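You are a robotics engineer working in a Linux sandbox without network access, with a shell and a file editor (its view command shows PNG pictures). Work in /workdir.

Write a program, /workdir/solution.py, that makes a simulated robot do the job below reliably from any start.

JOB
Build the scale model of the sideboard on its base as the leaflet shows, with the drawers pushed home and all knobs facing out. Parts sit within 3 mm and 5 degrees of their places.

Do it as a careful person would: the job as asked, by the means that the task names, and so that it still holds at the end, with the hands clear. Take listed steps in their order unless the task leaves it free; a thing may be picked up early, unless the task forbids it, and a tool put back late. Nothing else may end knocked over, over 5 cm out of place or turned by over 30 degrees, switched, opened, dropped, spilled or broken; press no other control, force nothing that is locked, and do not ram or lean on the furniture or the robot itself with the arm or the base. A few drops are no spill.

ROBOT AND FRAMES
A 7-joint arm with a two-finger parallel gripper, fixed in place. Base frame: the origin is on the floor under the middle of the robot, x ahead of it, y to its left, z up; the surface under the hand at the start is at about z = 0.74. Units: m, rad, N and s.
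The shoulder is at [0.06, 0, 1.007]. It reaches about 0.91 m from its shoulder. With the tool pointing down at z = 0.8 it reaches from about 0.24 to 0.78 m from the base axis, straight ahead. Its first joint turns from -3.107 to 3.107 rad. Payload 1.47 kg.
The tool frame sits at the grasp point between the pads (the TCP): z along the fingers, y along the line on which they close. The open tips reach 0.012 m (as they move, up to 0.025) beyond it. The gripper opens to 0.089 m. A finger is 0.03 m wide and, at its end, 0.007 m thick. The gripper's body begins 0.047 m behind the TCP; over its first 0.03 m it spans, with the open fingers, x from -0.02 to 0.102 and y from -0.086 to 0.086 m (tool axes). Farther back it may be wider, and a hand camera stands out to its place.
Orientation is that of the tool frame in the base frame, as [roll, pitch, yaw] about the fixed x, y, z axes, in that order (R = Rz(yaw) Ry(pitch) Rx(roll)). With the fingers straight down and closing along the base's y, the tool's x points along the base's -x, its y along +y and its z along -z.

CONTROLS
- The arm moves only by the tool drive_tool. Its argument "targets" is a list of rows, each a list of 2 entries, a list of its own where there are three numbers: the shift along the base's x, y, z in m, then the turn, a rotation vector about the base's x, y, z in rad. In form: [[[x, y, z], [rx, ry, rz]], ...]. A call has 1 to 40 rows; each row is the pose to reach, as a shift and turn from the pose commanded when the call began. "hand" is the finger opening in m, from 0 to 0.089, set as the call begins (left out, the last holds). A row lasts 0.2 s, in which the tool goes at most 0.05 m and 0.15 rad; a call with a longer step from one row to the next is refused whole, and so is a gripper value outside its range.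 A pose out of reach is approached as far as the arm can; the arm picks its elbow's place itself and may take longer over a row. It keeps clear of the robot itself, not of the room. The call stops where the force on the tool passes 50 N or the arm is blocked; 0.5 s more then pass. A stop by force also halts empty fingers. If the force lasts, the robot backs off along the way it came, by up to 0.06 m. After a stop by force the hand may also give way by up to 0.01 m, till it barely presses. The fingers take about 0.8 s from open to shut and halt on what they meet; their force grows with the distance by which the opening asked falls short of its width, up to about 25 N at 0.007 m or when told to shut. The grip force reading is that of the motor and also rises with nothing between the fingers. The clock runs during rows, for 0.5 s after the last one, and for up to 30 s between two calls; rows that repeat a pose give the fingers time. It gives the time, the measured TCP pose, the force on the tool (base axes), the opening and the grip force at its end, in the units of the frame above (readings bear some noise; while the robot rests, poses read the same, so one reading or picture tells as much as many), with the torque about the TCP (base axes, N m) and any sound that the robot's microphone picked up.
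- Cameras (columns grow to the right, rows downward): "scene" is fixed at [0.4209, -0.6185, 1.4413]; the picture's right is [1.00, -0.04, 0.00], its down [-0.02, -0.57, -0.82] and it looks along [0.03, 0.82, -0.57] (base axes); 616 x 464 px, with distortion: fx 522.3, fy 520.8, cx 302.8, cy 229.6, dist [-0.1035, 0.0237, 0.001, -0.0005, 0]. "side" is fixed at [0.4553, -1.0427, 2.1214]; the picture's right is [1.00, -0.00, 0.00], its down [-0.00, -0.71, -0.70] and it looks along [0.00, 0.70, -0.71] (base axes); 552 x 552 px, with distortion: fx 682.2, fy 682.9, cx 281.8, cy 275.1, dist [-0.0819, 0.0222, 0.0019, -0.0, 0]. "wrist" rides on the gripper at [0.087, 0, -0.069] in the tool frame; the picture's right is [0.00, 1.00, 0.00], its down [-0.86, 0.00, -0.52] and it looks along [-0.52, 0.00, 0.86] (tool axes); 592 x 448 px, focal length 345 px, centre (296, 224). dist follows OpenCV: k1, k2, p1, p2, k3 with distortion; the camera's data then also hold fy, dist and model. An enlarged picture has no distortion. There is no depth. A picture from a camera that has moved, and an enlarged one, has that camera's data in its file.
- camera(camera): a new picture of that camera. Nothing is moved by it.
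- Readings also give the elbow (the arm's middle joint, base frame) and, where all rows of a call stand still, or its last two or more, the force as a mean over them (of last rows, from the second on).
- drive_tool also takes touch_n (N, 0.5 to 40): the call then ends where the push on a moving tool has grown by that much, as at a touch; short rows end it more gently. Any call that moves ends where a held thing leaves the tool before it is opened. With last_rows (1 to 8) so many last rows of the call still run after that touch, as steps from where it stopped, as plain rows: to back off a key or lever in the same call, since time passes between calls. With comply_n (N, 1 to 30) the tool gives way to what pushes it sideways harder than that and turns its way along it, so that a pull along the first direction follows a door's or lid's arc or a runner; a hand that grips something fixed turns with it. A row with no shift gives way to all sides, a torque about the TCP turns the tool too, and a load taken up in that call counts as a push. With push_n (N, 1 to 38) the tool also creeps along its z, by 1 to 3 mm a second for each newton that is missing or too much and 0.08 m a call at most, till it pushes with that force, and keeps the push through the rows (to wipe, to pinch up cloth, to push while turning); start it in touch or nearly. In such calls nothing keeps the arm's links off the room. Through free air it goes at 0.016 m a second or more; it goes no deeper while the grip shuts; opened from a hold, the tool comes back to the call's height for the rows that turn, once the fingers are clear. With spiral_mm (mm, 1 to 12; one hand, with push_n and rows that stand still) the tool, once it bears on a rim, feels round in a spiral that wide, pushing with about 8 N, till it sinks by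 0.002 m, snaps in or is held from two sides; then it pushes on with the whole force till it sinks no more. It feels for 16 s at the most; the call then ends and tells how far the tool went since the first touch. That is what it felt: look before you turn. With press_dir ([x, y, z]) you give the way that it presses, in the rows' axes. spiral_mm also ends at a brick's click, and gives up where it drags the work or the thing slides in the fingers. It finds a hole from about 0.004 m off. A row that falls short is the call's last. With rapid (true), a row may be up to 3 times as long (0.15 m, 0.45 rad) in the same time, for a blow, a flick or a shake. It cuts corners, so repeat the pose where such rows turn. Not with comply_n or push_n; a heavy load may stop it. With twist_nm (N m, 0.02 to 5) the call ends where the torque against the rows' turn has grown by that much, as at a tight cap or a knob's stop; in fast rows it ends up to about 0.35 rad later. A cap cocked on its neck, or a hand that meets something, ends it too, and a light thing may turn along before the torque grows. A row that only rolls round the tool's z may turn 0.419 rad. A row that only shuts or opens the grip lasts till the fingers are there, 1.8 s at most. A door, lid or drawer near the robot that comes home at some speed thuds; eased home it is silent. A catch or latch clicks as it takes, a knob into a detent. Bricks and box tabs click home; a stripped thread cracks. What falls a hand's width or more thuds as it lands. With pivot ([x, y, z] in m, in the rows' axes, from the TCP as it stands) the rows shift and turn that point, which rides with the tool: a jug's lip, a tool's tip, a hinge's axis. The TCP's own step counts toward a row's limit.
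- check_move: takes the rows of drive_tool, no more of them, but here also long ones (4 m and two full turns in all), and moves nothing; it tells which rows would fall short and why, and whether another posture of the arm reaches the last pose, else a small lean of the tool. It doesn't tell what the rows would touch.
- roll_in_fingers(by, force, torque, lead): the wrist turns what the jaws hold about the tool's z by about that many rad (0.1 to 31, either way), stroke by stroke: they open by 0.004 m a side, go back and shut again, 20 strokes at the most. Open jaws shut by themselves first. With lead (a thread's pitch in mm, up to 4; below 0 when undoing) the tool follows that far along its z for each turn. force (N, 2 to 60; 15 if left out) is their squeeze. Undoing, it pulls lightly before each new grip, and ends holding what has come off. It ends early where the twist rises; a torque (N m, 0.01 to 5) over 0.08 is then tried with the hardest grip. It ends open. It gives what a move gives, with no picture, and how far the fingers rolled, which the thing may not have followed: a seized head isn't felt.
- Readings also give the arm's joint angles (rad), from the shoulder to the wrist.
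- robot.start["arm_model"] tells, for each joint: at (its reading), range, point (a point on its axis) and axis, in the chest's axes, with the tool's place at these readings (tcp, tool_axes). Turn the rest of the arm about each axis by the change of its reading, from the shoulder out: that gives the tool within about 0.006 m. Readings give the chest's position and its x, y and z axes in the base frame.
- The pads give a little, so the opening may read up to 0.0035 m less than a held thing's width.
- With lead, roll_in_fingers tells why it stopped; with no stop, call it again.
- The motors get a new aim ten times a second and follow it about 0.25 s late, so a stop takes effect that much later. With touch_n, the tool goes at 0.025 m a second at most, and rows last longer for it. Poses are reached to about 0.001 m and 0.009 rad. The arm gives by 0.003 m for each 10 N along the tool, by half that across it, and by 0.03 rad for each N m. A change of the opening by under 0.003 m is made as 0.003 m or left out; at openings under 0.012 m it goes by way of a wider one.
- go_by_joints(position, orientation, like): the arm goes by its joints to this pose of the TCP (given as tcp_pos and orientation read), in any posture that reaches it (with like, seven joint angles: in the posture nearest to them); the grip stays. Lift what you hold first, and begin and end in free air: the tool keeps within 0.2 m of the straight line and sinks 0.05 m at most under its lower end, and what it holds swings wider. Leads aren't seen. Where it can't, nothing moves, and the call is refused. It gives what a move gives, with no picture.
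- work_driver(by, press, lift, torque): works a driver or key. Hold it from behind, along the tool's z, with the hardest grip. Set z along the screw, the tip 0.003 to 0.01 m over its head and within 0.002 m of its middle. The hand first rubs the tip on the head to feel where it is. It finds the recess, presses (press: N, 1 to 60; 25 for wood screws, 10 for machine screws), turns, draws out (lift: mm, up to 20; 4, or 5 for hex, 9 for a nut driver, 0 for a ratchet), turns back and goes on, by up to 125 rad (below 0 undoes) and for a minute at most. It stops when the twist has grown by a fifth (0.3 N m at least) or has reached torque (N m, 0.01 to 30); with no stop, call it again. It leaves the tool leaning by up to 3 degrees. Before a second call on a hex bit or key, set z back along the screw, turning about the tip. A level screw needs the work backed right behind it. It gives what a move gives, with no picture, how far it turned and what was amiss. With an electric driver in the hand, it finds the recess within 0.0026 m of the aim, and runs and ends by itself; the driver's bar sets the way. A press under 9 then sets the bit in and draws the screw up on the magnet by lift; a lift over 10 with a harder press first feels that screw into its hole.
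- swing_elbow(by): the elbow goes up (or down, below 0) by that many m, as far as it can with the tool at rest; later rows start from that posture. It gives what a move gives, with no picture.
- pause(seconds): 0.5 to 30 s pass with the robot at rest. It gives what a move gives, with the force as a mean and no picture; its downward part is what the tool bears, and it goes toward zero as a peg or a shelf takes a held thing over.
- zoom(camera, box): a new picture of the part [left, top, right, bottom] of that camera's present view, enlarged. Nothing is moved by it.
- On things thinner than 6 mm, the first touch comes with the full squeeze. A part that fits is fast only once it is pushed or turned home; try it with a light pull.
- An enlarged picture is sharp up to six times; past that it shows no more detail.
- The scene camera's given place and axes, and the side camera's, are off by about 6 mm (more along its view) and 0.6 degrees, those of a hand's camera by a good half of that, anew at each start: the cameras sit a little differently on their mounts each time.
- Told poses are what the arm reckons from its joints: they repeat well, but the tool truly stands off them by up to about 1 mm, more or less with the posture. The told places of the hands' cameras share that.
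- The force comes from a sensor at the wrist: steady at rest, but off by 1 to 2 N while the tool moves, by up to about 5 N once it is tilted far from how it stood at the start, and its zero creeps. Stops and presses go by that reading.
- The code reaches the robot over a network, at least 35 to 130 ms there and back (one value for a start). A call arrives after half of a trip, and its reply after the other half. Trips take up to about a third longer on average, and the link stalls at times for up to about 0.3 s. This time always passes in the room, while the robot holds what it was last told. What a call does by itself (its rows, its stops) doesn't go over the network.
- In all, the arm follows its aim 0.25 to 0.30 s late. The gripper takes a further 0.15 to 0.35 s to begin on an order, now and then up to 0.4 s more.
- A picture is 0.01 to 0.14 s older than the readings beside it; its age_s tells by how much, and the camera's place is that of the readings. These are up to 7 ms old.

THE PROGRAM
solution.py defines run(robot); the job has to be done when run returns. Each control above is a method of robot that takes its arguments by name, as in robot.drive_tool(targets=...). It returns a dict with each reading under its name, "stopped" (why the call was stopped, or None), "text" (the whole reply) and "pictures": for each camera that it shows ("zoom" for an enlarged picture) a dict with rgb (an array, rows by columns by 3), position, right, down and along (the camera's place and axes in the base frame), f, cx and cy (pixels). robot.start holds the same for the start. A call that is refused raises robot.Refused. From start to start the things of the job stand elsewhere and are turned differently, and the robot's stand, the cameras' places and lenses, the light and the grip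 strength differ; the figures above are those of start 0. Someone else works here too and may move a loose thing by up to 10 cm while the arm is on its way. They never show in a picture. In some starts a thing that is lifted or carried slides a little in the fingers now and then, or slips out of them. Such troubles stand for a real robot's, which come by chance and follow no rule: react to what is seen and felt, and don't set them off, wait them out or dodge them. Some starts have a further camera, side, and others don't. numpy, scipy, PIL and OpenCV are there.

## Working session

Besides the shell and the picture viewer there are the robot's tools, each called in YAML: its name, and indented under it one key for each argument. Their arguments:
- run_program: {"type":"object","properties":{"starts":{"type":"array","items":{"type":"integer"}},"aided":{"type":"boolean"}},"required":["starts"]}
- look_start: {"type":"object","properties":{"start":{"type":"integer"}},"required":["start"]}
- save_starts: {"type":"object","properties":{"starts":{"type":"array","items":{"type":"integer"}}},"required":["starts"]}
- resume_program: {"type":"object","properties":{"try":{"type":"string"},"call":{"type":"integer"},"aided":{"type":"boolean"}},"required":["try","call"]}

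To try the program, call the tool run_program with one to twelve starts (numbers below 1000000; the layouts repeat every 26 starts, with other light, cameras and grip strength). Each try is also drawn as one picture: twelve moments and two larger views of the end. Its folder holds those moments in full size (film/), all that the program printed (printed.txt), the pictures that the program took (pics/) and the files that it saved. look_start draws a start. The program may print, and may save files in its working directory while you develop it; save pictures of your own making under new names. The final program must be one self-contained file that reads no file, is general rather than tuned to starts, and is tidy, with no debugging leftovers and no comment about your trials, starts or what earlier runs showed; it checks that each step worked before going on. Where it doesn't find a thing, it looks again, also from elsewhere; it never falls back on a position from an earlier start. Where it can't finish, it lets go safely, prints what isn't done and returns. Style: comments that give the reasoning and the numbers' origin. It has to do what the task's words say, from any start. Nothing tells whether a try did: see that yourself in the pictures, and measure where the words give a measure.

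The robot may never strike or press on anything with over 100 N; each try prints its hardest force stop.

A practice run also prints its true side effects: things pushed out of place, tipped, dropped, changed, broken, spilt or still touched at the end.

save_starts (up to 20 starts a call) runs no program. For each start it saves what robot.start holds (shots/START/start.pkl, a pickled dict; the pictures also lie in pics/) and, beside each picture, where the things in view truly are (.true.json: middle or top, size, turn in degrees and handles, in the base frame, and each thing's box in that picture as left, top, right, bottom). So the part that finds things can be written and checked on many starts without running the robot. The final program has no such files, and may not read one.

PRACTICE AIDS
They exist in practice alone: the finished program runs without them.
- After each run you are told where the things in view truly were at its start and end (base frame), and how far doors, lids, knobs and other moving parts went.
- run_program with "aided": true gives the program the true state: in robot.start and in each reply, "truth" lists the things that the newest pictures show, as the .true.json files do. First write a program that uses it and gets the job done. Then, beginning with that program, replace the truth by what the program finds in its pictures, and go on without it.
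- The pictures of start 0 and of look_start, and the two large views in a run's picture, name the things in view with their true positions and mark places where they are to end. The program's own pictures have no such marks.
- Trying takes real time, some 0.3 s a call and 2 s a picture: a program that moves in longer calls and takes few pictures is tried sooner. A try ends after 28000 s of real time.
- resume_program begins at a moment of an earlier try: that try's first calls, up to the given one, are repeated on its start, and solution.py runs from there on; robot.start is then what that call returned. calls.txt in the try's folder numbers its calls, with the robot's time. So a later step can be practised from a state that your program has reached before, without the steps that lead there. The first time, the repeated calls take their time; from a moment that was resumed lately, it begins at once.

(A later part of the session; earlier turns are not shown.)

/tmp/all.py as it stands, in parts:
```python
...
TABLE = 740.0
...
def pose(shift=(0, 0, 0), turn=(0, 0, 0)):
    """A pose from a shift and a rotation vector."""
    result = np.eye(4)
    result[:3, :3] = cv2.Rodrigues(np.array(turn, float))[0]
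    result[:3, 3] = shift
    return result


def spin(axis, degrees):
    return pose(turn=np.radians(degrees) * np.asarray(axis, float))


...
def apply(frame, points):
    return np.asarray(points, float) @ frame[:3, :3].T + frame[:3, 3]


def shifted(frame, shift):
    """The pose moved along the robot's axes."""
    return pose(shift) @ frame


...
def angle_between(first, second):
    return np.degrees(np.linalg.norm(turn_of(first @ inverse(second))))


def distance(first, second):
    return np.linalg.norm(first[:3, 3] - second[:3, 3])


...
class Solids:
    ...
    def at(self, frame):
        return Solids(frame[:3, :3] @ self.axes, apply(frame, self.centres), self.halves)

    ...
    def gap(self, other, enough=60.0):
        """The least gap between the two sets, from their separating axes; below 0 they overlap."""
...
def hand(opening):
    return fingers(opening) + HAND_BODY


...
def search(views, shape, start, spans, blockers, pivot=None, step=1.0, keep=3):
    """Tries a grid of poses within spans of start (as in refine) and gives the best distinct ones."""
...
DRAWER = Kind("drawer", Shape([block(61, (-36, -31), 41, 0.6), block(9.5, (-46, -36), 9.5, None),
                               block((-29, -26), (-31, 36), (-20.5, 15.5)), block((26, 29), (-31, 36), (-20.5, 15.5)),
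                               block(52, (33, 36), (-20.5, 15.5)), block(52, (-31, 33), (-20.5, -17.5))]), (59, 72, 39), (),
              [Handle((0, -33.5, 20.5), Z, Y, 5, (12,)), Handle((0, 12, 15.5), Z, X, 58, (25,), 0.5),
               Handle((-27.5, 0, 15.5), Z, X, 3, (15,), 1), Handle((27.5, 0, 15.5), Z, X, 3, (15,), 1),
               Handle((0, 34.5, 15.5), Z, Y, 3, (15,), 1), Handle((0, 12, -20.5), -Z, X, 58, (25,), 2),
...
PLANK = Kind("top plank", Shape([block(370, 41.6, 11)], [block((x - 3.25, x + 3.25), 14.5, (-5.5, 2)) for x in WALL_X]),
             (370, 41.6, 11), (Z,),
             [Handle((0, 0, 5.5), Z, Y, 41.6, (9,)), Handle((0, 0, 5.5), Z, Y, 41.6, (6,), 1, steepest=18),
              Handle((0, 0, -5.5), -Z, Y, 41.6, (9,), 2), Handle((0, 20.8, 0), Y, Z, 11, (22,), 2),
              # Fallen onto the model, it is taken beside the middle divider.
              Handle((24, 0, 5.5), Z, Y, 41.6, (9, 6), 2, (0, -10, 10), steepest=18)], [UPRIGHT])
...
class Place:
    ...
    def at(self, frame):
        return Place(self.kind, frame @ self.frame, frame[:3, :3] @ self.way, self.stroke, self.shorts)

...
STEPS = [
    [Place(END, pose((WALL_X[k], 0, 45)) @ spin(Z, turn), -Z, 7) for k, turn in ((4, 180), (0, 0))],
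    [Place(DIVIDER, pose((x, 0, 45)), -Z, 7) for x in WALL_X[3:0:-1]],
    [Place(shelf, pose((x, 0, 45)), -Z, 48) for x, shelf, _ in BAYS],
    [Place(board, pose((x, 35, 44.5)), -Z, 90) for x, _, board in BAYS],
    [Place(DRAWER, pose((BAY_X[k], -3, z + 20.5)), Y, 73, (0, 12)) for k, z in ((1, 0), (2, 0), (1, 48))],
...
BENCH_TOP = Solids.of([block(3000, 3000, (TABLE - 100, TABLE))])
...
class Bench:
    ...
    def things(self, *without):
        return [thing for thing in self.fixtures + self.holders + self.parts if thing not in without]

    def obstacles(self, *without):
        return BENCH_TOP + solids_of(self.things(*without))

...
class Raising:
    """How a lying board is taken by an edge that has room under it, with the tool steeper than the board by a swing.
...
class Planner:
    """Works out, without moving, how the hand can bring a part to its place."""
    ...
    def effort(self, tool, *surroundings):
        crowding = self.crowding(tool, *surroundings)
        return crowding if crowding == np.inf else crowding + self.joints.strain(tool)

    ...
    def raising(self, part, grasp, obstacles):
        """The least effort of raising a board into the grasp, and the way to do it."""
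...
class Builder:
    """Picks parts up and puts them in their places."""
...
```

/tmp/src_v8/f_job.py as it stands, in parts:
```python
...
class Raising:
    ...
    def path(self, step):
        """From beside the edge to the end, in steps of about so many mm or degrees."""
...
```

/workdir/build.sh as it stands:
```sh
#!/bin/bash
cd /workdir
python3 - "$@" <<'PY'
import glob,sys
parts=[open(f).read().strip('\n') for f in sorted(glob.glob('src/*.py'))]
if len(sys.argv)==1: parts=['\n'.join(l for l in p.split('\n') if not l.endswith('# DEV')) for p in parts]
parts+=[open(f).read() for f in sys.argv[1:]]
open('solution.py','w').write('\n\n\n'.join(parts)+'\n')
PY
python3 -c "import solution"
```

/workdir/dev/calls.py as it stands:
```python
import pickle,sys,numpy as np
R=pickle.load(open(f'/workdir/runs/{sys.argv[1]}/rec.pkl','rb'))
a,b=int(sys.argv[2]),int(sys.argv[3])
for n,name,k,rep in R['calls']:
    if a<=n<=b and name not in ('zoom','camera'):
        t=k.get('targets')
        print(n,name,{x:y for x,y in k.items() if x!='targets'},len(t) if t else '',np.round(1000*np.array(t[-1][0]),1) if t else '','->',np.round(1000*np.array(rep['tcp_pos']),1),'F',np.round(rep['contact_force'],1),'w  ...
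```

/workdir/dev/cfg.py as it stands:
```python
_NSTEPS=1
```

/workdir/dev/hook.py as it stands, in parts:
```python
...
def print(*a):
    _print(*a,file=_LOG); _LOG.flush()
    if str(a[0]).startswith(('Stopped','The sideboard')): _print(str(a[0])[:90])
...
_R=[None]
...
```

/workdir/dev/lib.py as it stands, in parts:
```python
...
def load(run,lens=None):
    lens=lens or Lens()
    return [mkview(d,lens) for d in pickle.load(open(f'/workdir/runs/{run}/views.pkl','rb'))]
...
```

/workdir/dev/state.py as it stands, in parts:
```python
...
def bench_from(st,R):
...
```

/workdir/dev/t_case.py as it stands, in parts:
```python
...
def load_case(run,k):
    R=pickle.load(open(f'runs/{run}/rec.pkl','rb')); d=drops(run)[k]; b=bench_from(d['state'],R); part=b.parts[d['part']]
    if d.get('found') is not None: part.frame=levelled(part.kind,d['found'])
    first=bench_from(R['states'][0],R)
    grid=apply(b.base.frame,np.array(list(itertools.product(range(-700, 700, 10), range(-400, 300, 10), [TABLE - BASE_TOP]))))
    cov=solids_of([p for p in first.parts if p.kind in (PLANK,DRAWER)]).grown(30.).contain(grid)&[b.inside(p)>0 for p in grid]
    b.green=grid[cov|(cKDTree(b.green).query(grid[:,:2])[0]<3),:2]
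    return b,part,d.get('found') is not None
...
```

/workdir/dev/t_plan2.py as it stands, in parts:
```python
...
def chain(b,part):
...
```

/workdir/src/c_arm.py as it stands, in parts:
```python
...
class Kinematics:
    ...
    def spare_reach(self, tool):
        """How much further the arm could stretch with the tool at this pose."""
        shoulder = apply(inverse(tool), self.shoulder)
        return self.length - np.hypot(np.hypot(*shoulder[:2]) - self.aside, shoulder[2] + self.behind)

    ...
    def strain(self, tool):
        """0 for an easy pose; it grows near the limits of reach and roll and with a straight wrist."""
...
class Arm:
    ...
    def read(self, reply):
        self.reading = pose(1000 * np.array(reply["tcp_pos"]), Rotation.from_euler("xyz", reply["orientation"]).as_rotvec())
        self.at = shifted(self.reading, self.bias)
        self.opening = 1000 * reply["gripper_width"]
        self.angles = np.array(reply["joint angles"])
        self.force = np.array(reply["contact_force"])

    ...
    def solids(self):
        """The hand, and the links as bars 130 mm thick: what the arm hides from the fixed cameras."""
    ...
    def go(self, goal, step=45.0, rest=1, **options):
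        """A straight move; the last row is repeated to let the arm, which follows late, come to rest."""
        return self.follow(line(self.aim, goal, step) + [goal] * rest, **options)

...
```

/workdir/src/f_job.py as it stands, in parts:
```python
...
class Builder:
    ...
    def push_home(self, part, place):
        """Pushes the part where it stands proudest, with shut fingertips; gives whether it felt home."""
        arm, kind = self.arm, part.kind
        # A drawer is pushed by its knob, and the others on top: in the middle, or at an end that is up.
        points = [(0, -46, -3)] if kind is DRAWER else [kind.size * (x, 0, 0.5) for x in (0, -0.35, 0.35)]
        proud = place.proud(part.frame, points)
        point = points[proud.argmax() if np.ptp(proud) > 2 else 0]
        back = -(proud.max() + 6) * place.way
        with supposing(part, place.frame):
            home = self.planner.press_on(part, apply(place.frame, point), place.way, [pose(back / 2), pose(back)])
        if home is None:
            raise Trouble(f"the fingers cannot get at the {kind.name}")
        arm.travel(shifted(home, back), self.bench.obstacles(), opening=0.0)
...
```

resume_program:
  try: "048_start167"
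  call: 388

```text
start 167: the program ran to its end; ended at 873 s after 162 calls; force stops 0; side effects: none; picture: runs/049_start167/film.png
truly, at the start (base frame, m): model end middle [0.351, 0.313, 0.8], turned -96.0 degrees; model divider middle [0.356, 0.359, 0.8], turned -96.0 degrees; model divider middle [0.346, 0.267, 0.8], turned -96.0 degrees; model divider middle [0.337, 0.176, 0.8], turned -96.0 degrees; model end middle [0.342, 0.221, 0.8], turned 84.0 degrees; wide model shelf middle [0.492, 0.306, 0.761], turned -84.0 degrees; wide model backboard middle [0.446, -0.392, 0.793], turned -100.0 degrees; narrow model shelf middle [0.503, 0.197, 0.761], turned -84.0 degrees; narrow model backboard middle [0.371, -0.379, 0.793], turned -100.0 degrees; narrow model shelf middle [0.599, 0.207, 0.761], turned -84.0 degrees; narrow model backboard middle [0.409, -0.385, 0.793], turned -100.0 degrees; wide model shelf middle [0.588, 0.315, 0.761], turned -84.0 degrees; wide model backboard middle [0.483, -0.399, 0.793], turned -100.0 degrees; model drawer middle [0.586, -0.625, 0.76], turned -90.0 degrees; model drawer middle [0.411, -0.53, 0.76], turned 103.0 degrees; model drawer middle [0.645, -0.507, 0.76], turned -78.0 degrees
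truly, at the end (base frame, m): model end middle [0.485, 0.072, 0.817], turned -90.0 degrees; model divider middle [0.486, -0.028, 0.817], turned -90.0 degrees; model divider middle [0.486, -0.1, 0.817], turned -90.0 degrees; model divider middle [0.485, -0.172, 0.817], turned -90.0 degrees; model end middle [0.485, -0.272, 0.817], turned 90.0 degrees; wide model shelf middle [0.486, 0.023, 0.817], turned -90.0 degrees; wide model backboard middle [0.521, -0.223, 0.817], turned 90.0 degrees; narrow model shelf middle [0.486, -0.064, 0.817], turned -90.0 degrees; narrow model backboard middle [0.521, -0.136, 0.817], turned 89.0 degrees; narrow model shelf middle [0.486, -0.135, 0.817], turned -90.0 degrees; narrow model backboard middle [0.521, -0.063, 0.817], turned 90.0 degrees; wide model shelf middle [0.485, -0.223, 0.817], turned -90.0 degrees; wide model backboard middle [0.52, 0.023, 0.817], turned 90.0 degrees; model drawer middle [0.476, -0.136, 0.792], turned -90.0 degrees; model drawer middle [0.477, -0.065, 0.792], turned -91.0 degrees; model drawer middle [0.477, -0.064, 0.84], turned -90.0 degrees
The sideboard is built.
end t=873 cpu=21
```

```bash
cd /workdir; grep -E "^fill|pushed|aside|seated|Trying|stopped" runs/049_start167/log.txt | cut -c1-100; for r in runs/0[2-4]*; do grep -hE "^  pushed" $r/log.txt 2>/dev/null; done | awk '{print ($2>3 && $2<7)?"caught":($2<1.5?"ok":"other")}' | sort | uniq -c
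```

```text
fill call 4 t=629 cpu=1: ===== drawer lens (-0.7 0.5 -3.3 | -0.1 0.1 0.4)
      call 27 t=672 drive_tool stopped: stopped in row 11: the force on the tool changed by as much 
  pushed 2.2 True
  aside 1.5 -2.0
  seated: [ 0.1 -7.9  0.2] 1.6 0.81/103 proud 8.8
      call 38 t=686 drive_tool stopped: stopped in row 12: the force on the tool changed by as much 
  pushed -1.4 True
  seated: [ 0.1 -3.1 -0.6] 1.2 0.82/64 proud 3.8
fill call 43 t=689 cpu=4: ===== drawer lens (-0.7 0.5 -3.3 | -0.1 0.1 0.4)
      call 64 t=724 drive_tool stopped: stopped in row 10: the force on the tool changed by as much 
  pushed -2.0 False
  seated: [ 2.5 -1.9  0.4] 0.4 0.85/60 proud 1.9
fill call 94 t=772 cpu=10: ===== drawer lens (-0.7 0.5 -3.3 | -0.1 0.1 0.4)
      call 112 t=806 drive_tool stopped: stopped in row 10: the force on the tool changed by as much
  seated: [-0.  -0.2 -0.2] 0.1 0.84/150 proud 0.2
fill call 141 t=846 cpu=17: ===== drawer lens (-0.7 0.5 -3.3 | -0.1 0.1 0.4)
  seated: [ 0.8 -3.4 -0.1] 1.6 0.90/109 proud 4.2
  pushed -2.0 True
  seated: [-0.1 -2.9  1.9] 0.6 0.68/64 proud 3.2
  seated: [ 1.2 -0.5  0.2] 1.5 0.98/115 proud 1.4
      9 caught
    145 ok
      4 other
```

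```bash
cd /workdir && dev/py dev/calls.py 049_start167 24 42 | cut -c1-150;  dev/py dev/calls.py 049_start167 62 70 | cut -c1-150; grep -E "look_at_seat|review drawer|^push_home|^fill|Trying" runs/049_start167/log.txt | cut -c1-150
```

```text
24 drive_tool {} 3 [ 0.1 -0.  18. ] -> [435.8 -63.5 844. ] F [ 0.1 -0.2 -0.1] w 11.9 g 0.0 
25 drive_tool {'hand': 0.0} 1 [0. 0. 0.] -> [435.8 -63.5 845.1] F [ 0.1  0.3 -0.2] w 0.0 g 21.8 
26 drive_tool {'hand': 0.0} 8 [-31.6  -0.3 -30.9] -> [404.  -63.7 813.8] F [0.  0.1 0.4] w 0.0 g 22.0 
27 drive_tool {'touch_n': 4.0} 13 [20. -0. -0.] -> [420.1 -64.  814.4] F [0.  0.3 0.2] w 0.0 g 21.7 stopped in row 11: the force on the tool changed b
28 drive_tool {} 2 [ 1.2 -0.  -0. ] -> [421.2 -63.9 814. ] F [-0.9 -0.4  2.8] w 0.0 g 21.7 
29 drive_tool {} 4 [-0.  -1.5  0. ] -> [421.3 -64.9 814.1] F [-0.8  1.1  2.8] w 0.0 g 22.4 
30 drive_tool {'touch_n': 4.0} 3 [ 3. -0. -0.] -> [424.4 -65.7 814.4] F [-1.6  0.2  2.9] w 0.0 g 21.9 
31 drive_tool {} 3 [-20.    1.5   0. ] -> [404.3 -63.7 813.6] F [ 0.3  0.2 -0.2] w 0.0 g 21.7 
32 drive_tool {'hand': 0.05} 2 [ 0.  0. 30.] -> [404.4 -63.7 843.2] F [ 0.2  0.5 -0.3] w 50.0 g 0.0 
36 drive_tool {'hand': 0.0} 1 [0. 0. 0.] -> [404.5 -63.7 843.3] F [ 0.5  0.6 -0.3] w 0.0 g 19.7 
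37 drive_tool {'hand': 0.0} 5 [  3.9  -0.1 -29.9] -> [407.9 -64.2 814.1] F [0.1 0.1 0. ] w 0.0 g 19.5 
38 drive_tool {'touch_n': 4.0} 12 [15.9 -0.  -0. ] -> [423.6 -63.9 814.6] F [0.  0.  0.5] w 0.0 g 19.3 stopped in row 12: the force on the tool change
39 drive_tool {} 3 [-15.3   0.    0. ] -> [408.7 -64.  814.4] F [ 0.  -0.2 -0.2] w 0.0 g 19.1 
40 drive_tool {'hand': 0.05} 2 [ 0.  0. 30.] -> [408.4 -63.9 844.8] F [ 0.   0.2 -0.4] w 50.0 g 0.0 
63 drive_tool {} 2 [ 0.3  0.1 -1. ] -> [301.7 443.8 809.1] F [-0.2  0.5  0.3] w 4.9 g 25.2 
64 drive_tool {'touch_n': 5.0} 11 [  0.    0.  -14.5] -> [301.5 443.6 797.8] F [-0.9  0.6  1.4] w 4.9 g 25.2 stopped in row 10: the force on the tool 
65 drive_tool {'hand': np.float64(0.012)} 1 [0. 0. 0.] -> [301.4 443.6 797.8] F [-0.2  0.9  0.8] w 11.9 g 0.1 
66 drive_tool {} 3 [ 0.1 -0.  18. ] -> [301.6 444.  815.8] F [-0.3  0.5  0.4] w 11.9 g 0.1 
67 drive_tool {'hand': 0.017} 9 [-0.3 -3.8 24.8] -> [301.7 440.1 840.5] F [ 0.1 -0.1  0.3] w 16.8 g 0.1 
69 drive_tool {} 2 [ -0.5  -0.3 -30. ] -> [301.  440.  810.8] F [ 0.   0.2 -0.1] w 16.8 g 0.0 
70 drive_tool {'touch_n': 5.0} 13 [  0.1  -0.  -17. ] -> [300.8 439.7 793.3] F [-0.2  0.3  0.2] w 16.8 g 0.1 
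fill call 4 t=629 cpu=1: ===== drawer lens (-0.7 0.5 -3.3 | -0.1 0.1 0.4)
push_home call 24 t=666 cpu=3: drawer
    #14 look_at_seat locate DRAWER pics [10, 11, 12] score 0.81 shown 103 d=(0.1 -7.9 0.2 | -0.1 0.0 -1.6)
push_home call 35 t=679 cpu=3: drawer
    #18 look_at_seat locate DRAWER pics [13, 14, 15] score 0.82 shown 64 d=(0.1 -3.1 -0.6 | -0.2 0.3 -1.2)
fill call 43 t=689 cpu=4: ===== drawer lens (-0.7 0.5 -3.3 | -0.1 0.1 0.4)
push_home call 85 t=757 cpu=10: drawer
    #49 look_at_seat locate DRAWER pics [33, 34, 35] score 0.85 shown 59 d=(2.5 -1.9 0.4 | 0.0 0.4 -0.1)
fill call 94 t=772 cpu=10: ===== drawer lens (-0.7 0.5 -3.3 | -0.1 0.1 0.4)
    #75 look_at_seat locate DRAWER pics [50, 51, 52] score 0.84 shown 149 d=(-0.0 -0.2 -0.2 | 0.0 -0.1 -0.0)
  review drawer 0.58 60
  review drawer 0.93 118
  review drawer 0.89 179
fill call 141 t=846 cpu=17: ===== drawer lens (-0.7 0.5 -3.3 | -0.1 0.1 0.4)
    #95 look_at_seat locate DRAWER pics [56, 57, 58] score 0.90 shown 108 d=(0.8 -3.4 -0.1 | -0.0 -0.1 -1.6)
push_home call 145 t=848 cpu=18: drawer
    #99 look_at_seat locate DRAWER pics [59, 60, 61] score 0.68 shown 64 d=(-0.1 -2.9 1.9 | -0.4 -0.1 0.3)
    #103 look_at_seat locate DRAWER pics [62, 63, 64] score 0.98 shown 115 d=(1.2 -0.5 0.2 | -1.2 -0.1 -1.0)
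  review drawer 0.95 51
  review drawer 0.93 90
  review drawer 0.95 209
```

```bash
cd /workdir && cat > /tmp/e.py <<'EOF'
from dev.ed import *
sub(F, '''        # A drawer is pushed by its knob, and the others on top: in the middle, or at an end that is up.
        points = [(0, -46, -3)] if''', '''        # A drawer is pushed by its knob, with the step in the finger's back below it.
        # The others are pushed on top: in the middle, or at an end that is up.
        points = [(0, -46, -10.5)] if''')
EOF
PYTHONPATH=. python3 /tmp/e.py && cat > dev/aside.py <<'EOF'
# ---- dev: lets drawers go off centre
_insert=Builder.insert; _SIDE=[1]
def _insert2(self,place,short):
    ok=_insert(self,place,short)
    if ok and short>5 and place.kind is DRAWER:
        self.arm.go(shifted(self.arm.aim,1.7*_SIDE[0]*place.frame[:3,0]),1.0); _SIDE[0]*=-1
    return ok
Builder.insert=_insert2
EOF
./build.sh dev/hook.py dev/state_blob.py dev/resume.py dev/cfg.py dev/aside.py
```

```text
(no output)
```

resume_program:
  try: "048_start167"
  call: 388

```text
start 167: the program ran to its end; ended at 1041 s after 224 calls; force stops 0; side effects: none; picture: runs/050_start167/film.png
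truly, at the start (base frame, m): model end middle [0.351, 0.313, 0.8], turned -96.0 degrees; model divider middle [0.356, 0.359, 0.8], turned -96.0 degrees; model divider middle [0.346, 0.267, 0.8], turned -96.0 degrees; model divider middle [0.337, 0.176, 0.8], turned -96.0 degrees; model end middle [0.342, 0.221, 0.8], turned 84.0 degrees; wide model shelf middle [0.492, 0.306, 0.761], turned -84.0 degrees; wide model backboard middle [0.446, -0.392, 0.793], turned -100.0 degrees; narrow model shelf middle [0.503, 0.197, 0.761], turned -84.0 degrees; narrow model backboard middle [0.371, -0.379, 0.793], turned -100.0 degrees; narrow model shelf middle [0.599, 0.207, 0.761], turned -84.0 degrees; narrow model backboard middle [0.409, -0.385, 0.793], turned -100.0 degrees; wide model shelf middle [0.588, 0.315, 0.761], turned -84.0 degrees; wide model backboard middle [0.483, -0.399, 0.793], turned -100.0 degrees; model drawer middle [0.586, -0.625, 0.76], turned -90.0 degrees; model drawer middle [0.411, -0.53, 0.76], turned 103.0 degrees; model drawer middle [0.645, -0.507, 0.76], turned -78.0 degrees
truly, at the end (base frame, m): model end middle [0.485, 0.072, 0.817], turned -90.0 degrees; model divider middle [0.486, -0.028, 0.817], turned -90.0 degrees; model divider middle [0.486, -0.1, 0.817], turned -90.0 degrees; model divider middle [0.486, -0.172, 0.817], turned -90.0 degrees; model end middle [0.486, -0.272, 0.817], turned 90.0 degrees; wide model shelf middle [0.486, 0.023, 0.817], turned -90.0 degrees; wide model backboard middle [0.521, -0.223, 0.817], turned 90.0 degrees; narrow model shelf middle [0.486, -0.064, 0.817], turned -90.0 degrees; narrow model backboard middle [0.521, -0.136, 0.817], turned 90.0 degrees; narrow model shelf middle [0.486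, -0.136, 0.817], turned -90.0 degrees; narrow model backboard middle [0.521, -0.063, 0.817], turned 90.0 degrees; wide model shelf middle [0.485, -0.223, 0.817], turned -90.0 degrees; wide model backboard middle [0.521, 0.023, 0.817], turned 90.0 degrees; model drawer middle [0.477, -0.136, 0.792], turned -90.0 degrees; model drawer middle [0.477, -0.065, 0.792], turned -91.0 degrees; model drawer middle [0.477, -0.063, 0.84], turned -90.0 degrees
The sideboard is built.
end t=1041 cpu=151
```

```bash
cd /workdir; grep -E "^fill|pushed|aside|seated|Trying|review drawer" runs/050_start167/log.txt | cut -c1-100
```

```text
fill call 4 t=629 cpu=1: ===== drawer lens (-0.7 0.5 -3.3 | -0.1 0.1 0.4)
  pushed 5.1 True
  aside 1.5 5.0
  aside -1.5 0.3
  seated: [ 1.9  0.5 -2.1] 0.4 0.87/23 proud -0.3
  seated: [ 1.1 -0.6  0. ] 0.9 0.94/118 proud 1.1
fill call 51 t=694 cpu=6: ===== drawer lens (-0.7 0.5 -3.3 | -0.1 0.1 0.4)
Trying again: the part slipped out of the fingers.
  review drawer 0.88 66
  pushed -0.2 True
  seated: [ 0.  -0.2 -0.2] 0.1 0.84/32 proud 0.2
  seated: [ 0.2 -0.3 -0.5] 0.5 0.90/82 proud 0.5
  seated: [ 0.5 -0.3  0.3] 0.2 0.91/171 proud 0.4
fill call 132 t=859 cpu=80: ===== drawer lens (-0.7 0.5 -3.3 | -0.1 0.1 0.4)
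Trying again: the drawer is not where it was.
  review drawer 0.87 62
  review drawer 0.91 85
  seated: [-0.1 -0.2 -0.1] 0.3 0.87/169 proud 0.3
  seated: [-0.2 -0.2 -0. ] 0.1 0.90/386 proud 0.3
  seated: [-0.3 -0.3  0. ] 0.1 0.89/569 proud 0.3
  review drawer 0.93 53
  review drawer 0.91 71
  review drawer 0.95 190
```

```bash
cd /workdir && cat > dev/slips.py <<'EOF'
import glob,re,os,pickle,numpy as np,collections
n=0; out=[]; seen=set()
for r in sorted(glob.glob('runs/0*')):
    f=r+'/log.txt'
    if not os.path.exists(f): continue
    t=open(f).read()
    if 'DROP' in t or 'fill call' not in t or '===== end' not in t: continue
    n+=1; L=t.split('\n'); base=None
    for i,l in enumerate(L):
        if 'slipped out of the fingers' in l and l.startswith('Trying'):
            prev=[x for x in L[:i] if x.startswith(('pick call','put call'))]
            pk=[x for x in prev if x.startswith('pick')][-1]
            kind=pk.split(': ')[1].split(' at ')[0]
            c0=int(prev[-1].split()[2]); st=[x for x in L[:i] if 'held thing left' in x][-1]; c1=int(st.split()[1])
            fa=[x for x in L[i:] if x.startswith('find_again')][:1]
            sn=[x for x in L[i:] if 'search_near' in x][:1]
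            s=re.sub(r'.*\] ','',sn[0]).split('|')[0] if sn else ''
            key=(r.split('start')[1],kind)
            if key in seen: continue
            seen.add(key)
            out.append(f"{r[5:]} {kind} {prev[-1][:4]}+{c1-c0} row{re.search(r'row (.?.):',st).group(1)} {s}")
print(n,'runs'); print('\n'.join(out))
EOF
dev/py dev/slips.py
```

```text
65 runs
017_start10 narrow backboard put +1 row5 True (622.7 69.1 761.4 
025_start9 end put +1 row4 False (35.6 490.6 800.0 
027_start53 top plank pick+4 row3 True (316.7 331.3 745.7 
027_start57 drawer put +1 row11 True (344.8 -416.3 760.6 
032_start80 wide backboard put +1 row5 True (683.3 139.2 792.7 
032_start80 drawer put +1 row6 True (645.0 -102.6 760.7 
032_start80 top plank pick+4 row3 True (374.4 195.1 745.7 
032_start82 top plank put +1 row33 True (446.4 165.7 745.7 
034_start86 drawer put +1 row6 True (930.3 131.0 760.6 
035_start106 narrow backboard pick+4 row3 True (602.3 59.0 792.5 
035_start114 narrow backboard put +1 row5 True (609.4 17.7 742.8 
048_start161 top plank put +1 row5 True (343.7 14.2 745.8 
048_start164 wide backboard pick+4 row3 True (711.3 105.9 793.0 
048_start164 drawer put +1 row14 True (472.0 52.2 771.6 
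048_start165 end put +1 row13 True (237.8 541.5 769.0 
048_start165 drawer pick+4 row3 True (842.4 61.9 760.8 
048_start165 top plank put +5 row4 True (424.4 356.0 872.7 
048_start167 wide shelf put +9 row5 False (627.7 87.4 746.8 
048_start167 narrow backboard pick+9 row4 True (592.1 80.4 742.0 
```

```bash
cd /workdir && ./build.sh && cat > dev/t_top.py <<'EOF'
# planks that have fallen onto the model
from dev.t_case import *
def settle(part,frame,obst):
    def low(roll):
        f=frame@spin(X,roll); lo,hi=-25.,25.
        for _ in range(12):
            m=(lo+hi)/2
            if part.shape.solids.at(shifted(f,m*Z)).gap(obst,1.)<0: lo=m
            else: hi=m
        return hi,shifted(f,hi*Z)
    r=0
    while abs(r)<40:
        z=[low(r+d)[0] for d in (-1,0,1)]
        if z[1]<=min(z)+0.01: return low(r)[1],r
        r+=int(np.argmin(z))-1
    return None,r
def go2(a):
    run,seed=a; rng=np.random.default_rng(seed)
    R=pickle.load(open(f'runs/{run}/rec.pkl','rb')); second=seed%2
    b=bench_from(R['states'][18+second],R); first=bench_from(R['states'][0],R)
    part=[p for p in b.parts if p.kind is PLANK and not p.seated][0]
    off=(rng.normal(0,5),rng.normal(0,7)+(-21 if second else 21),100); yaw=rng.normal(0,2)
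    f,r=settle(part,b.base.frame@pose(off)@spin(Z,yaw),b.obstacles(part))
    if f is None: return f'{run} {second} falls off'
    part.frame=shifted(f,-0.5*Z)
    return f'{run} {second} off {np.round(off[:2])} yaw {yaw:.0f} roll {r}: '+chain(b,part)
if __name__=='__main__':
    J=[(f'048_start{s}',10*s+k) for s in (156,159,160,161,163) for k in range(8)]
    with mp.Pool(2) as p:
        for o in p.imap(go2,J,1): print(o,flush=True)
EOF
time dev/py -m dev.t_top
```

```text
048_start156 0 off [ 0. 12.] yaw 4 roll 0: place w42 d9 c0.4 8>8 0s
048_start156 1 off [ -6. -26.] yaw -1 roll 0: place w42 d10 c5.5 10>10 0s
048_start156 0 off [-3. 16.] yaw -5 roll 0: place w42 d9 c0.4 8>8 0s
048_start156 1 off [-9. -4.] yaw 0 roll 9: place w42 d6 c1.0 9>0 0s
048_start156 0 off [-0. 18.] yaw 4 roll 0: place w42 d9 c0.0 0>0 0s
048_start156 1 off [ -5. -32.] yaw -3 roll 0: place w42 d6 c1.0 0>0 0s
048_start156 0 off [ 2. 22.] yaw 3 roll 0: place w42 d9 c0.0 0>0 0s
048_start156 1 off [ -5. -14.] yaw 2 roll 8: place w42 d6 c1.0 8>0 0s
048_start159 0 off [-4. 20.] yaw 1 roll 0: place w42 d9 c0.0 0>0 0s
048_start159 1 off [ -3. -11.] yaw 1 roll 8: place w42 d6 c1.0 8>0 0s
048_start159 0 off [-5. 28.] yaw -1 roll 0: place w42 d9 c0.0 0>0 0s
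048_start159 1 off [ -1. -20.] yaw 0 roll 8: place w42 d6 c1.0 8>0 0s
048_start159 0 off [-13.  24.] yaw 2 roll 0: place w42 d9 c0.0 0>0 0s
048_start159 1 off [  4. -27.] yaw 2 roll 0: place w42 d6 c3.4 8>8 0s
048_start159 0 off [-6. 32.] yaw 1 roll 0: place w42 d9 c0.0 0>0 0s
048_start159 1 off [ -6. -25.] yaw 1 roll 8: place w42 d6 c1.0 8>0 0s
048_start160 0 off [-7. 22.] yaw -1 roll 0: place w42 d9 c0.0 0>0 0s
048_start160 1 off [ -6. -37.] yaw -4 roll 0: place w42 d6 c1.0 0>0 0s
048_start160 0 off [ 6. 19.] yaw 1 roll 0: place w42 d9 c0.0 0>0 0s
048_start160 1 off [  2. -27.] yaw 1 roll 0: place w42 d10 c5.5 10>10 0s
048_start160 0 off [ 4. 30.] yaw -2 roll 0: place w42 d9 c0.0 0>0 0s
048_start160 1 off [  7. -23.] yaw 2 roll 8: place w42 d6 c1.0 8>0 0s
048_start160 0 off [ 1. 22.] yaw -0 roll 0: place w42 d9 c0.0 0>0 0s
048_start160 1 off [  2. -22.] yaw 0 roll 0: place w42 d10 c5.5 10>10 0s
048_start161 0 off [ 9. 13.] yaw 2 roll 0: place w42 d9 c0.4 8>8 0s
048_start161 1 off [ -2. -16.] yaw 1 roll 8: place w42 d6 c1.0 8>0 0s
048_start161 0 off [ 0. 30.] yaw -4 roll 0: place w42 d9 c0.0 0>0 0s
048_start161 1 off [ -2. -22.] yaw -1 roll 8: place w42 d6 c1.0 8>0 0s
048_start161 0 off [ 5. 32.] yaw -3 roll 0: place w42 d9 c0.4 8>8 0s
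048_start161 1 off [  7. -14.] yaw 0 roll 8: place w42 d6 c1.0 8>0 0s
048_start161 0 off [-5. 15.] yaw 0 roll 0: place w42 d9 c0.4 8>8 0s
048_start161 1 off [  8. -22.] yaw 3 roll 8: place w42 d6 c1.0 8>0 0s
048_start163 0 off [-5. 14.] yaw 3 roll 0: place w42 d9 c0.4 8>8 0s
048_start163 1 off [  3. -15.] yaw 0 roll 8: place w42 d6 c1.0 8>0 0s
048_start163 0 off [-5. 16.] yaw -2 roll 0: place w42 d9 c0.4 8>8 0s
048_start163 1 off [ -0. -19.] yaw -3 roll 8: place w42 d6 c1.0 8>0 0s
048_start163 0 off [ 7. 18.] yaw -3 roll 0: place w42 d9 c0.0 0>0 0s
048_start163 1 off [ -1. -11.] yaw -0 roll 8: place w42 d6 c1.0 8>0 0s
048_start163 0 off [-5. 24.] yaw 0 roll 0: place w42 d9 c0.0 0>0 0s
048_start163 1 off [ -1. -11.] yaw -0 roll 8: place w42 d6 c1.0 8>0 0s
real	0m6.081s
user	0m10.496s
sys	0m0.410s
```

```bash
cd /workdir && time dev/py -m dev.t_case $(cat dev/cases.txt) | cut -c1-170; dev/py -m dev.mapdrop 030_start55:6 030_start58:0 030_start59:1 031_start35:4 038_start137:0 038_start137:1
```

```text
030_start54:0 narrow backboard z742 up [ 0.  1. -0.]: ledge w89 d3 c4.0 0>0 15s | place SCOOP48 w4 d16 c0.0 42>0 0s
030_start55:4 door z757 up [0.  1.  0.1]: place SCOOP48 w4 d6 c1.4 37>8 2s
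030_start55:6 door z754 up [-0.    1.    0.06]: NONE 34s
030_start57:2 narrow backboard z757 up [-0.01 -0.95  0.32]: stage SCOOP48 w4 d16 c3.5 39>60 2s | place w4 d16 c0.0 0>0 0s
030_start58:0 wide backboard z742 up [-0. -1. -0.]: NONE 7s
030_start58:3 narrow backboard z782 up [-0.   -1.    0.07]: place SCOOP35 w4 d16 c0.4 51>8 0s
030_start59:1 narrow backboard z758 up [-0.4   0.92  0.06]: NONE 9s
030_start59:2 narrow backboard z742 up [-0.  1.  0.]: drag 30/0 9s | ledge w68 d3 c3.0 0>0 8s | place SCOOP35 w4 d16 c0.0 55>0 0s
031_start35:4 narrow backboard z742 up [-0.  1.  0.]: NONE 5s
031_start64:0 narrow backboard z757 up [-0.43 -0.9   0.01]: turned SCOOP35 w4 d16 c2.0 30>0 5s | place w4 d16 c3.5 30>60 0s
035_start114:0 narrow backboard z742 up [-0.  1. -0.]: ledge w68 d3 c3.0 0>0 9s | place SCOOP48 w4 d16 c0.0 42>0 0s
038_start135:0 wide backboard z805 up [ 0.   -0.23 -0.97]: place w4 d6 c1.0 13>0 0s
038_start135:1 narrow backboard z764 up [0.31 0.95 0.02]: stage SCOOP48 w4 d16 c2.2 45>45 2s | place w4 d16 c0.0 0>0 0s
038_start135:3 narrow backboard z763 up [ 0.31  0.95 -0.  ]: stage SCOOP48 w4 d16 c2.2 44>45 2s | place w4 d16 c0.0 0>0 0s
038_start136:0 wide backboard z759 up [ 0.   -0.93  0.37]: place SCOOP58 w4 d6 c1.0 10>0 1s
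038_start136:2 wide backboard z742 up [-0. -1. -0.]: drag 30/0 10s | ledge w89 d3 c4.0 0>0 8s | place SCOOP48 w4 d16 c0.0 42>0 0s
038_start136:7 narrow backboard z768 up [-0. -1. -0.]: place SCOOP58 w4 d16 c0.9 36>18 1s
038_start137:0 wide backboard z756 up [ 0.   -0.95  0.32]: NONE 6s
038_start137:1 wide backboard z756 up [-0.   -0.95  0.31]: NONE 8s
038_start137:3 narrow backboard z778 up [ 0.   -0.56  0.83]: stage w4 d16 c4.2 54>45 1s | place w4 d16 c0.0 0>0 0s
038_start138:3 door z768 up [-0. -1. -0.]: ledge w8 d7 c2.0 0>0 29s | place SCOOP35 w4 d16 c0.0 55>0 0s
038_start138:5 door z742 up [ 0. -1. -0.]: stage w8 d7 c3.5 30>60 1s | place w4 d16 c0.0 0>0 0s
038_start138:11 door z747 up [-0.01  0.99  0.1 ]: place SCOOP58 w4 d6 c3.2 50>45 0s
038_start138:13 door z747 up [0.   0.99 0.11]: place SCOOP48 w4 d6 c1.0 36>0 1s
038_start140:2 narrow backboard z753 up [ 0.01 -0.97 -0.24]: place SCOOP58 w4 d16 c0.4 19>8 1s
038_start140:3 narrow backboard z768 up [-0.  1.  0.]: drag 120/0 16s | ledge w68 d3 c3.0 0>0 13s | place SCOOP48 w4 d16 c0.0 42>0 0s
038_start140:6 narrow backboard z762 up [ 0.19 -0.93 -0.3 ]: place SCOOP58 w4 d6 c1.4 14>8 1s
real	1m48.646s
user	3m26.203s
sys	0m0.724s
```

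View /workdir/v/a.png

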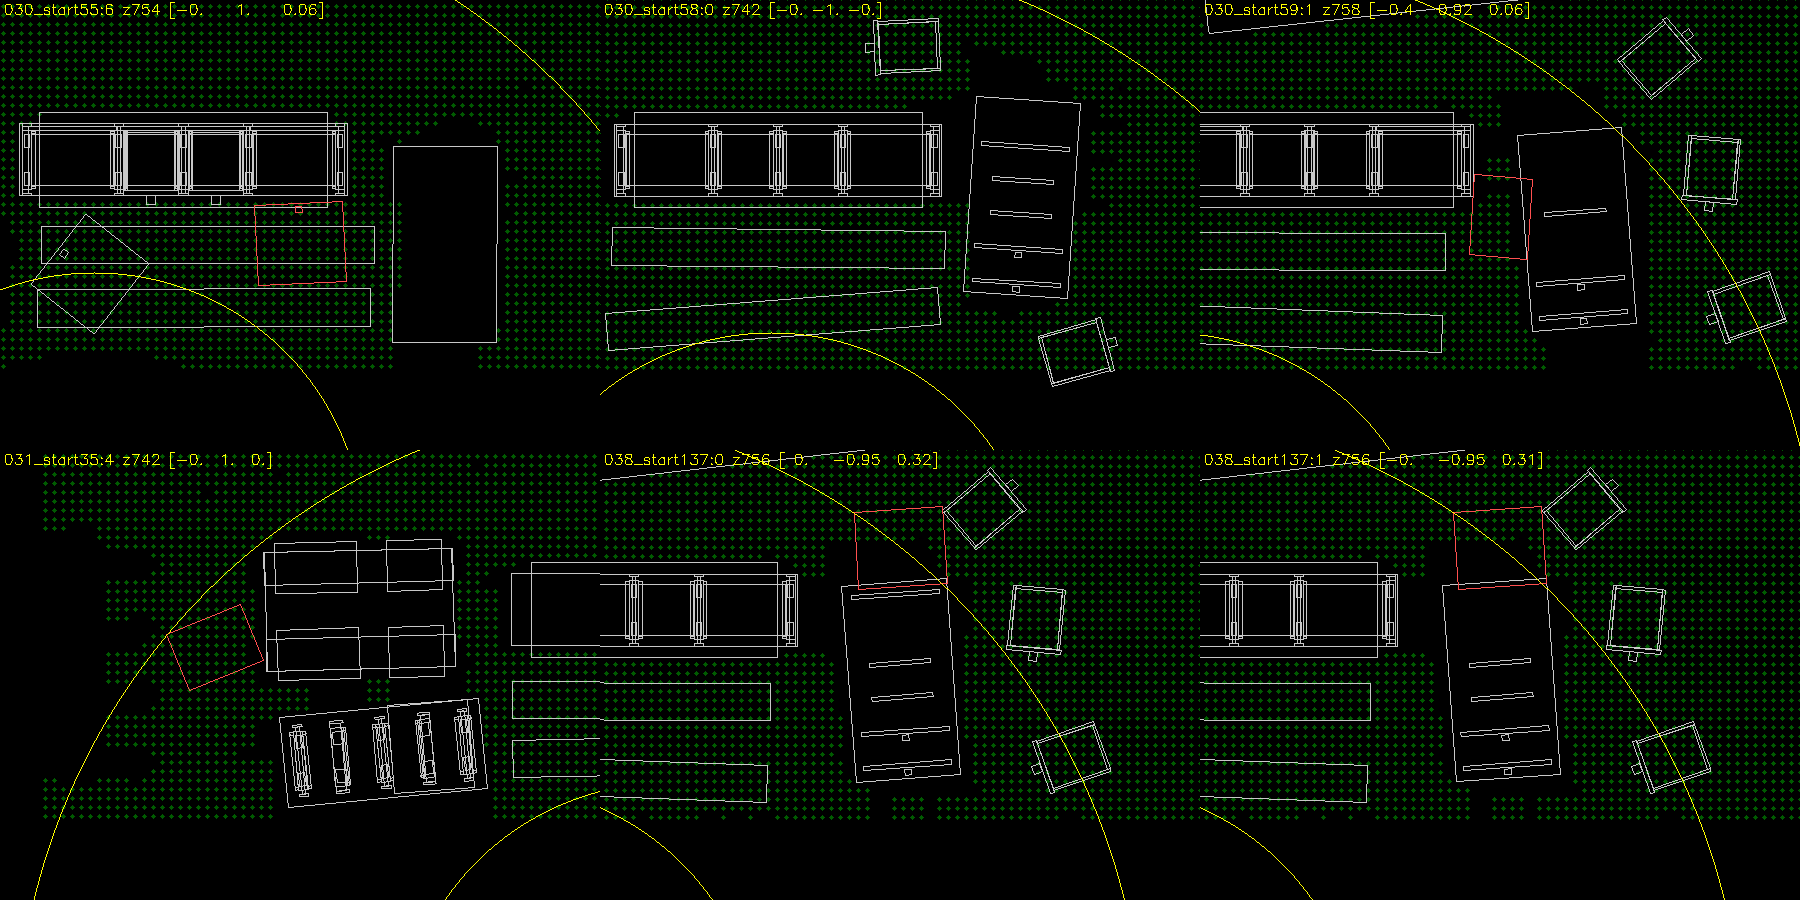

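```bash
cd /workdir && cat > /tmp/why.py <<'EOF'
from dev.t_case import *
import collections
for run,k in [a.split(':') for a in sys.argv[1:]]:
    b,part,ok=load_case(run,int(k)); pl=Planner(b.arm.joints,b); ob=b.obstacles(part); J=b.arm.joints
    place=next(q for q in (p.at(b.base.frame) for st in STEPS for p in st if p.kind is part.kind) if not any(o.seated and distance(o.frame,q.frame)<3 for o in b.parts))
    C=collections.Counter(); good=[]
    for g in part.kind.grasps:
        tool=part.frame@g.tool
        e=pl.effort(tool,(g.width,g.opening),ob)
        if e<np.inf: good.append(('pinch',g.width,g.depth,g.cost)); continue
        c,w=pl.raising(part,g,ob)
        if w: good.append(('scoop',g.width,g.depth,g.cost,g.point.round(),angle_between(w.frame,part.frame))); continue
        up=part.frame[:3,:3]@g.up
        if not g.lever or not -0.12<up[2]<0.95 or abs(np.cross(up,part.frame[:3,1])[2])>0.5 or apply(part.frame,g.point)[2]<TABLE+9: continue
        for sw in (35,48,58):
            w=Raising(part.frame,g,sw,0.5*g.depth)
            why=[]
            for nm,t,o in (('start',w.start,w.opening),('end',w.end,4)):
                if t[2,2]>-0.4: why.append(nm+' lean'); break
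                if J.spare_reach(t)<2: why.append(nm+' reach'); break
                hit=[(x.kind.name if x.kind else 'fix') for x in b.things(part) if hand(o).at(t).gap(x.solids())<0.6]+['bench']*int(hand(o).at(t).gap(BENCH_TOP)<0.6)
                if hit: why.append(nm+' hit '+hit[0]); break
                if J.strain(t)==np.inf: why.append(nm+' strain'); break
            C[(tuple(g.point.round()),why[0] if why else 'part/other')]+=1
    print(run,k,len(good),good[:4])
    for kk,v in sorted(C.items()): print('   ',[float(x) for x in kk[0]],kk[1],v)
EOF
PYTHONPATH=. dev/py /tmp/why.py 030_start59:1 | head -40
```

```text
Traceback (most recent call last):
  File "/tmp/why.py", line 1, in <module>
    from dev.t_case import *
  File "/workdir/dev/t_case.py", line 2, in <module>
    from dev.t_plan2 import *
  File "/workdir/dev/t_plan2.py", line 1, in <module>
    from dev.state import *
  File "/workdir/dev/state.py", line 1, in <module>
    from dev.rec import *
  File "/workdir/dev/rec.py", line 1, in <module>
    from dev.lib import *
  File "/workdir/dev/lib.py", line 3, in <module>
    import numpy as np, cv2
ModuleNotFoundError: No module named 'cv2'
```

```bash
cd /workdir && cp /tmp/why.py dev/why.py && dev/py -m dev.why 030_start59:1 | head -40
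```

```text
030_start59 1 0 []
    [-34.0, 0.0, -28.0] start hit rack of boards 100
    [-34.0, 0.0, -28.0] start lean 4
    [-34.0, 0.0, -28.0] start reach 25
    [-34.0, 0.0, 0.0] start hit rack of boards 92
    [-34.0, 0.0, 0.0] start lean 4
    [-34.0, 0.0, 0.0] start reach 36
    [-34.0, 0.0, 28.0] end hit end 4
    [-34.0, 0.0, 28.0] start hit door 7
    [-34.0, 0.0, 28.0] start hit narrow backboard 9
    [-34.0, 0.0, 28.0] start hit rack of boards 70
    [-34.0, 0.0, 28.0] start lean 3
    [-34.0, 0.0, 28.0] start reach 36
    [0.0, -0.0, -44.0] start hit bench 7
    [0.0, -0.0, -44.0] start hit door 34
    [0.0, -0.0, -44.0] start hit rack of boards 24
    [0.0, -0.0, -44.0] start hit top plank 26
    [0.0, -0.0, -44.0] start lean 36
    [0.0, -0.0, -44.0] start strain 5
    [0.0, 0.0, 44.0] start hit end 1
    [0.0, 0.0, 44.0] start hit fix 21
    [0.0, 0.0, 44.0] start hit narrow backboard 1
    [0.0, 0.0, 44.0] start hit rack of boards 10
    [0.0, 0.0, 44.0] start hit wide backboard 11
    [0.0, 0.0, 44.0] start lean 28
    [0.0, 0.0, 44.0] start reach 60
```

```bash
cd /workdir && cat > dev/abort.py <<'EOF'
# ---- dev: gives up early
_fill9=Builder.fill; _GIVEN=[0]
def _fill10(self,place):
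    try: _fill9(self,place)
    except Trouble:
        _GIVEN[0]+=1
        if _GIVEN[0]>1: raise _R[0].Refused('dev abort')
        raise
Builder.fill=_fill10
EOF
./build.sh dev/hook.py dev/abort.py
```

```text
(no output)
```

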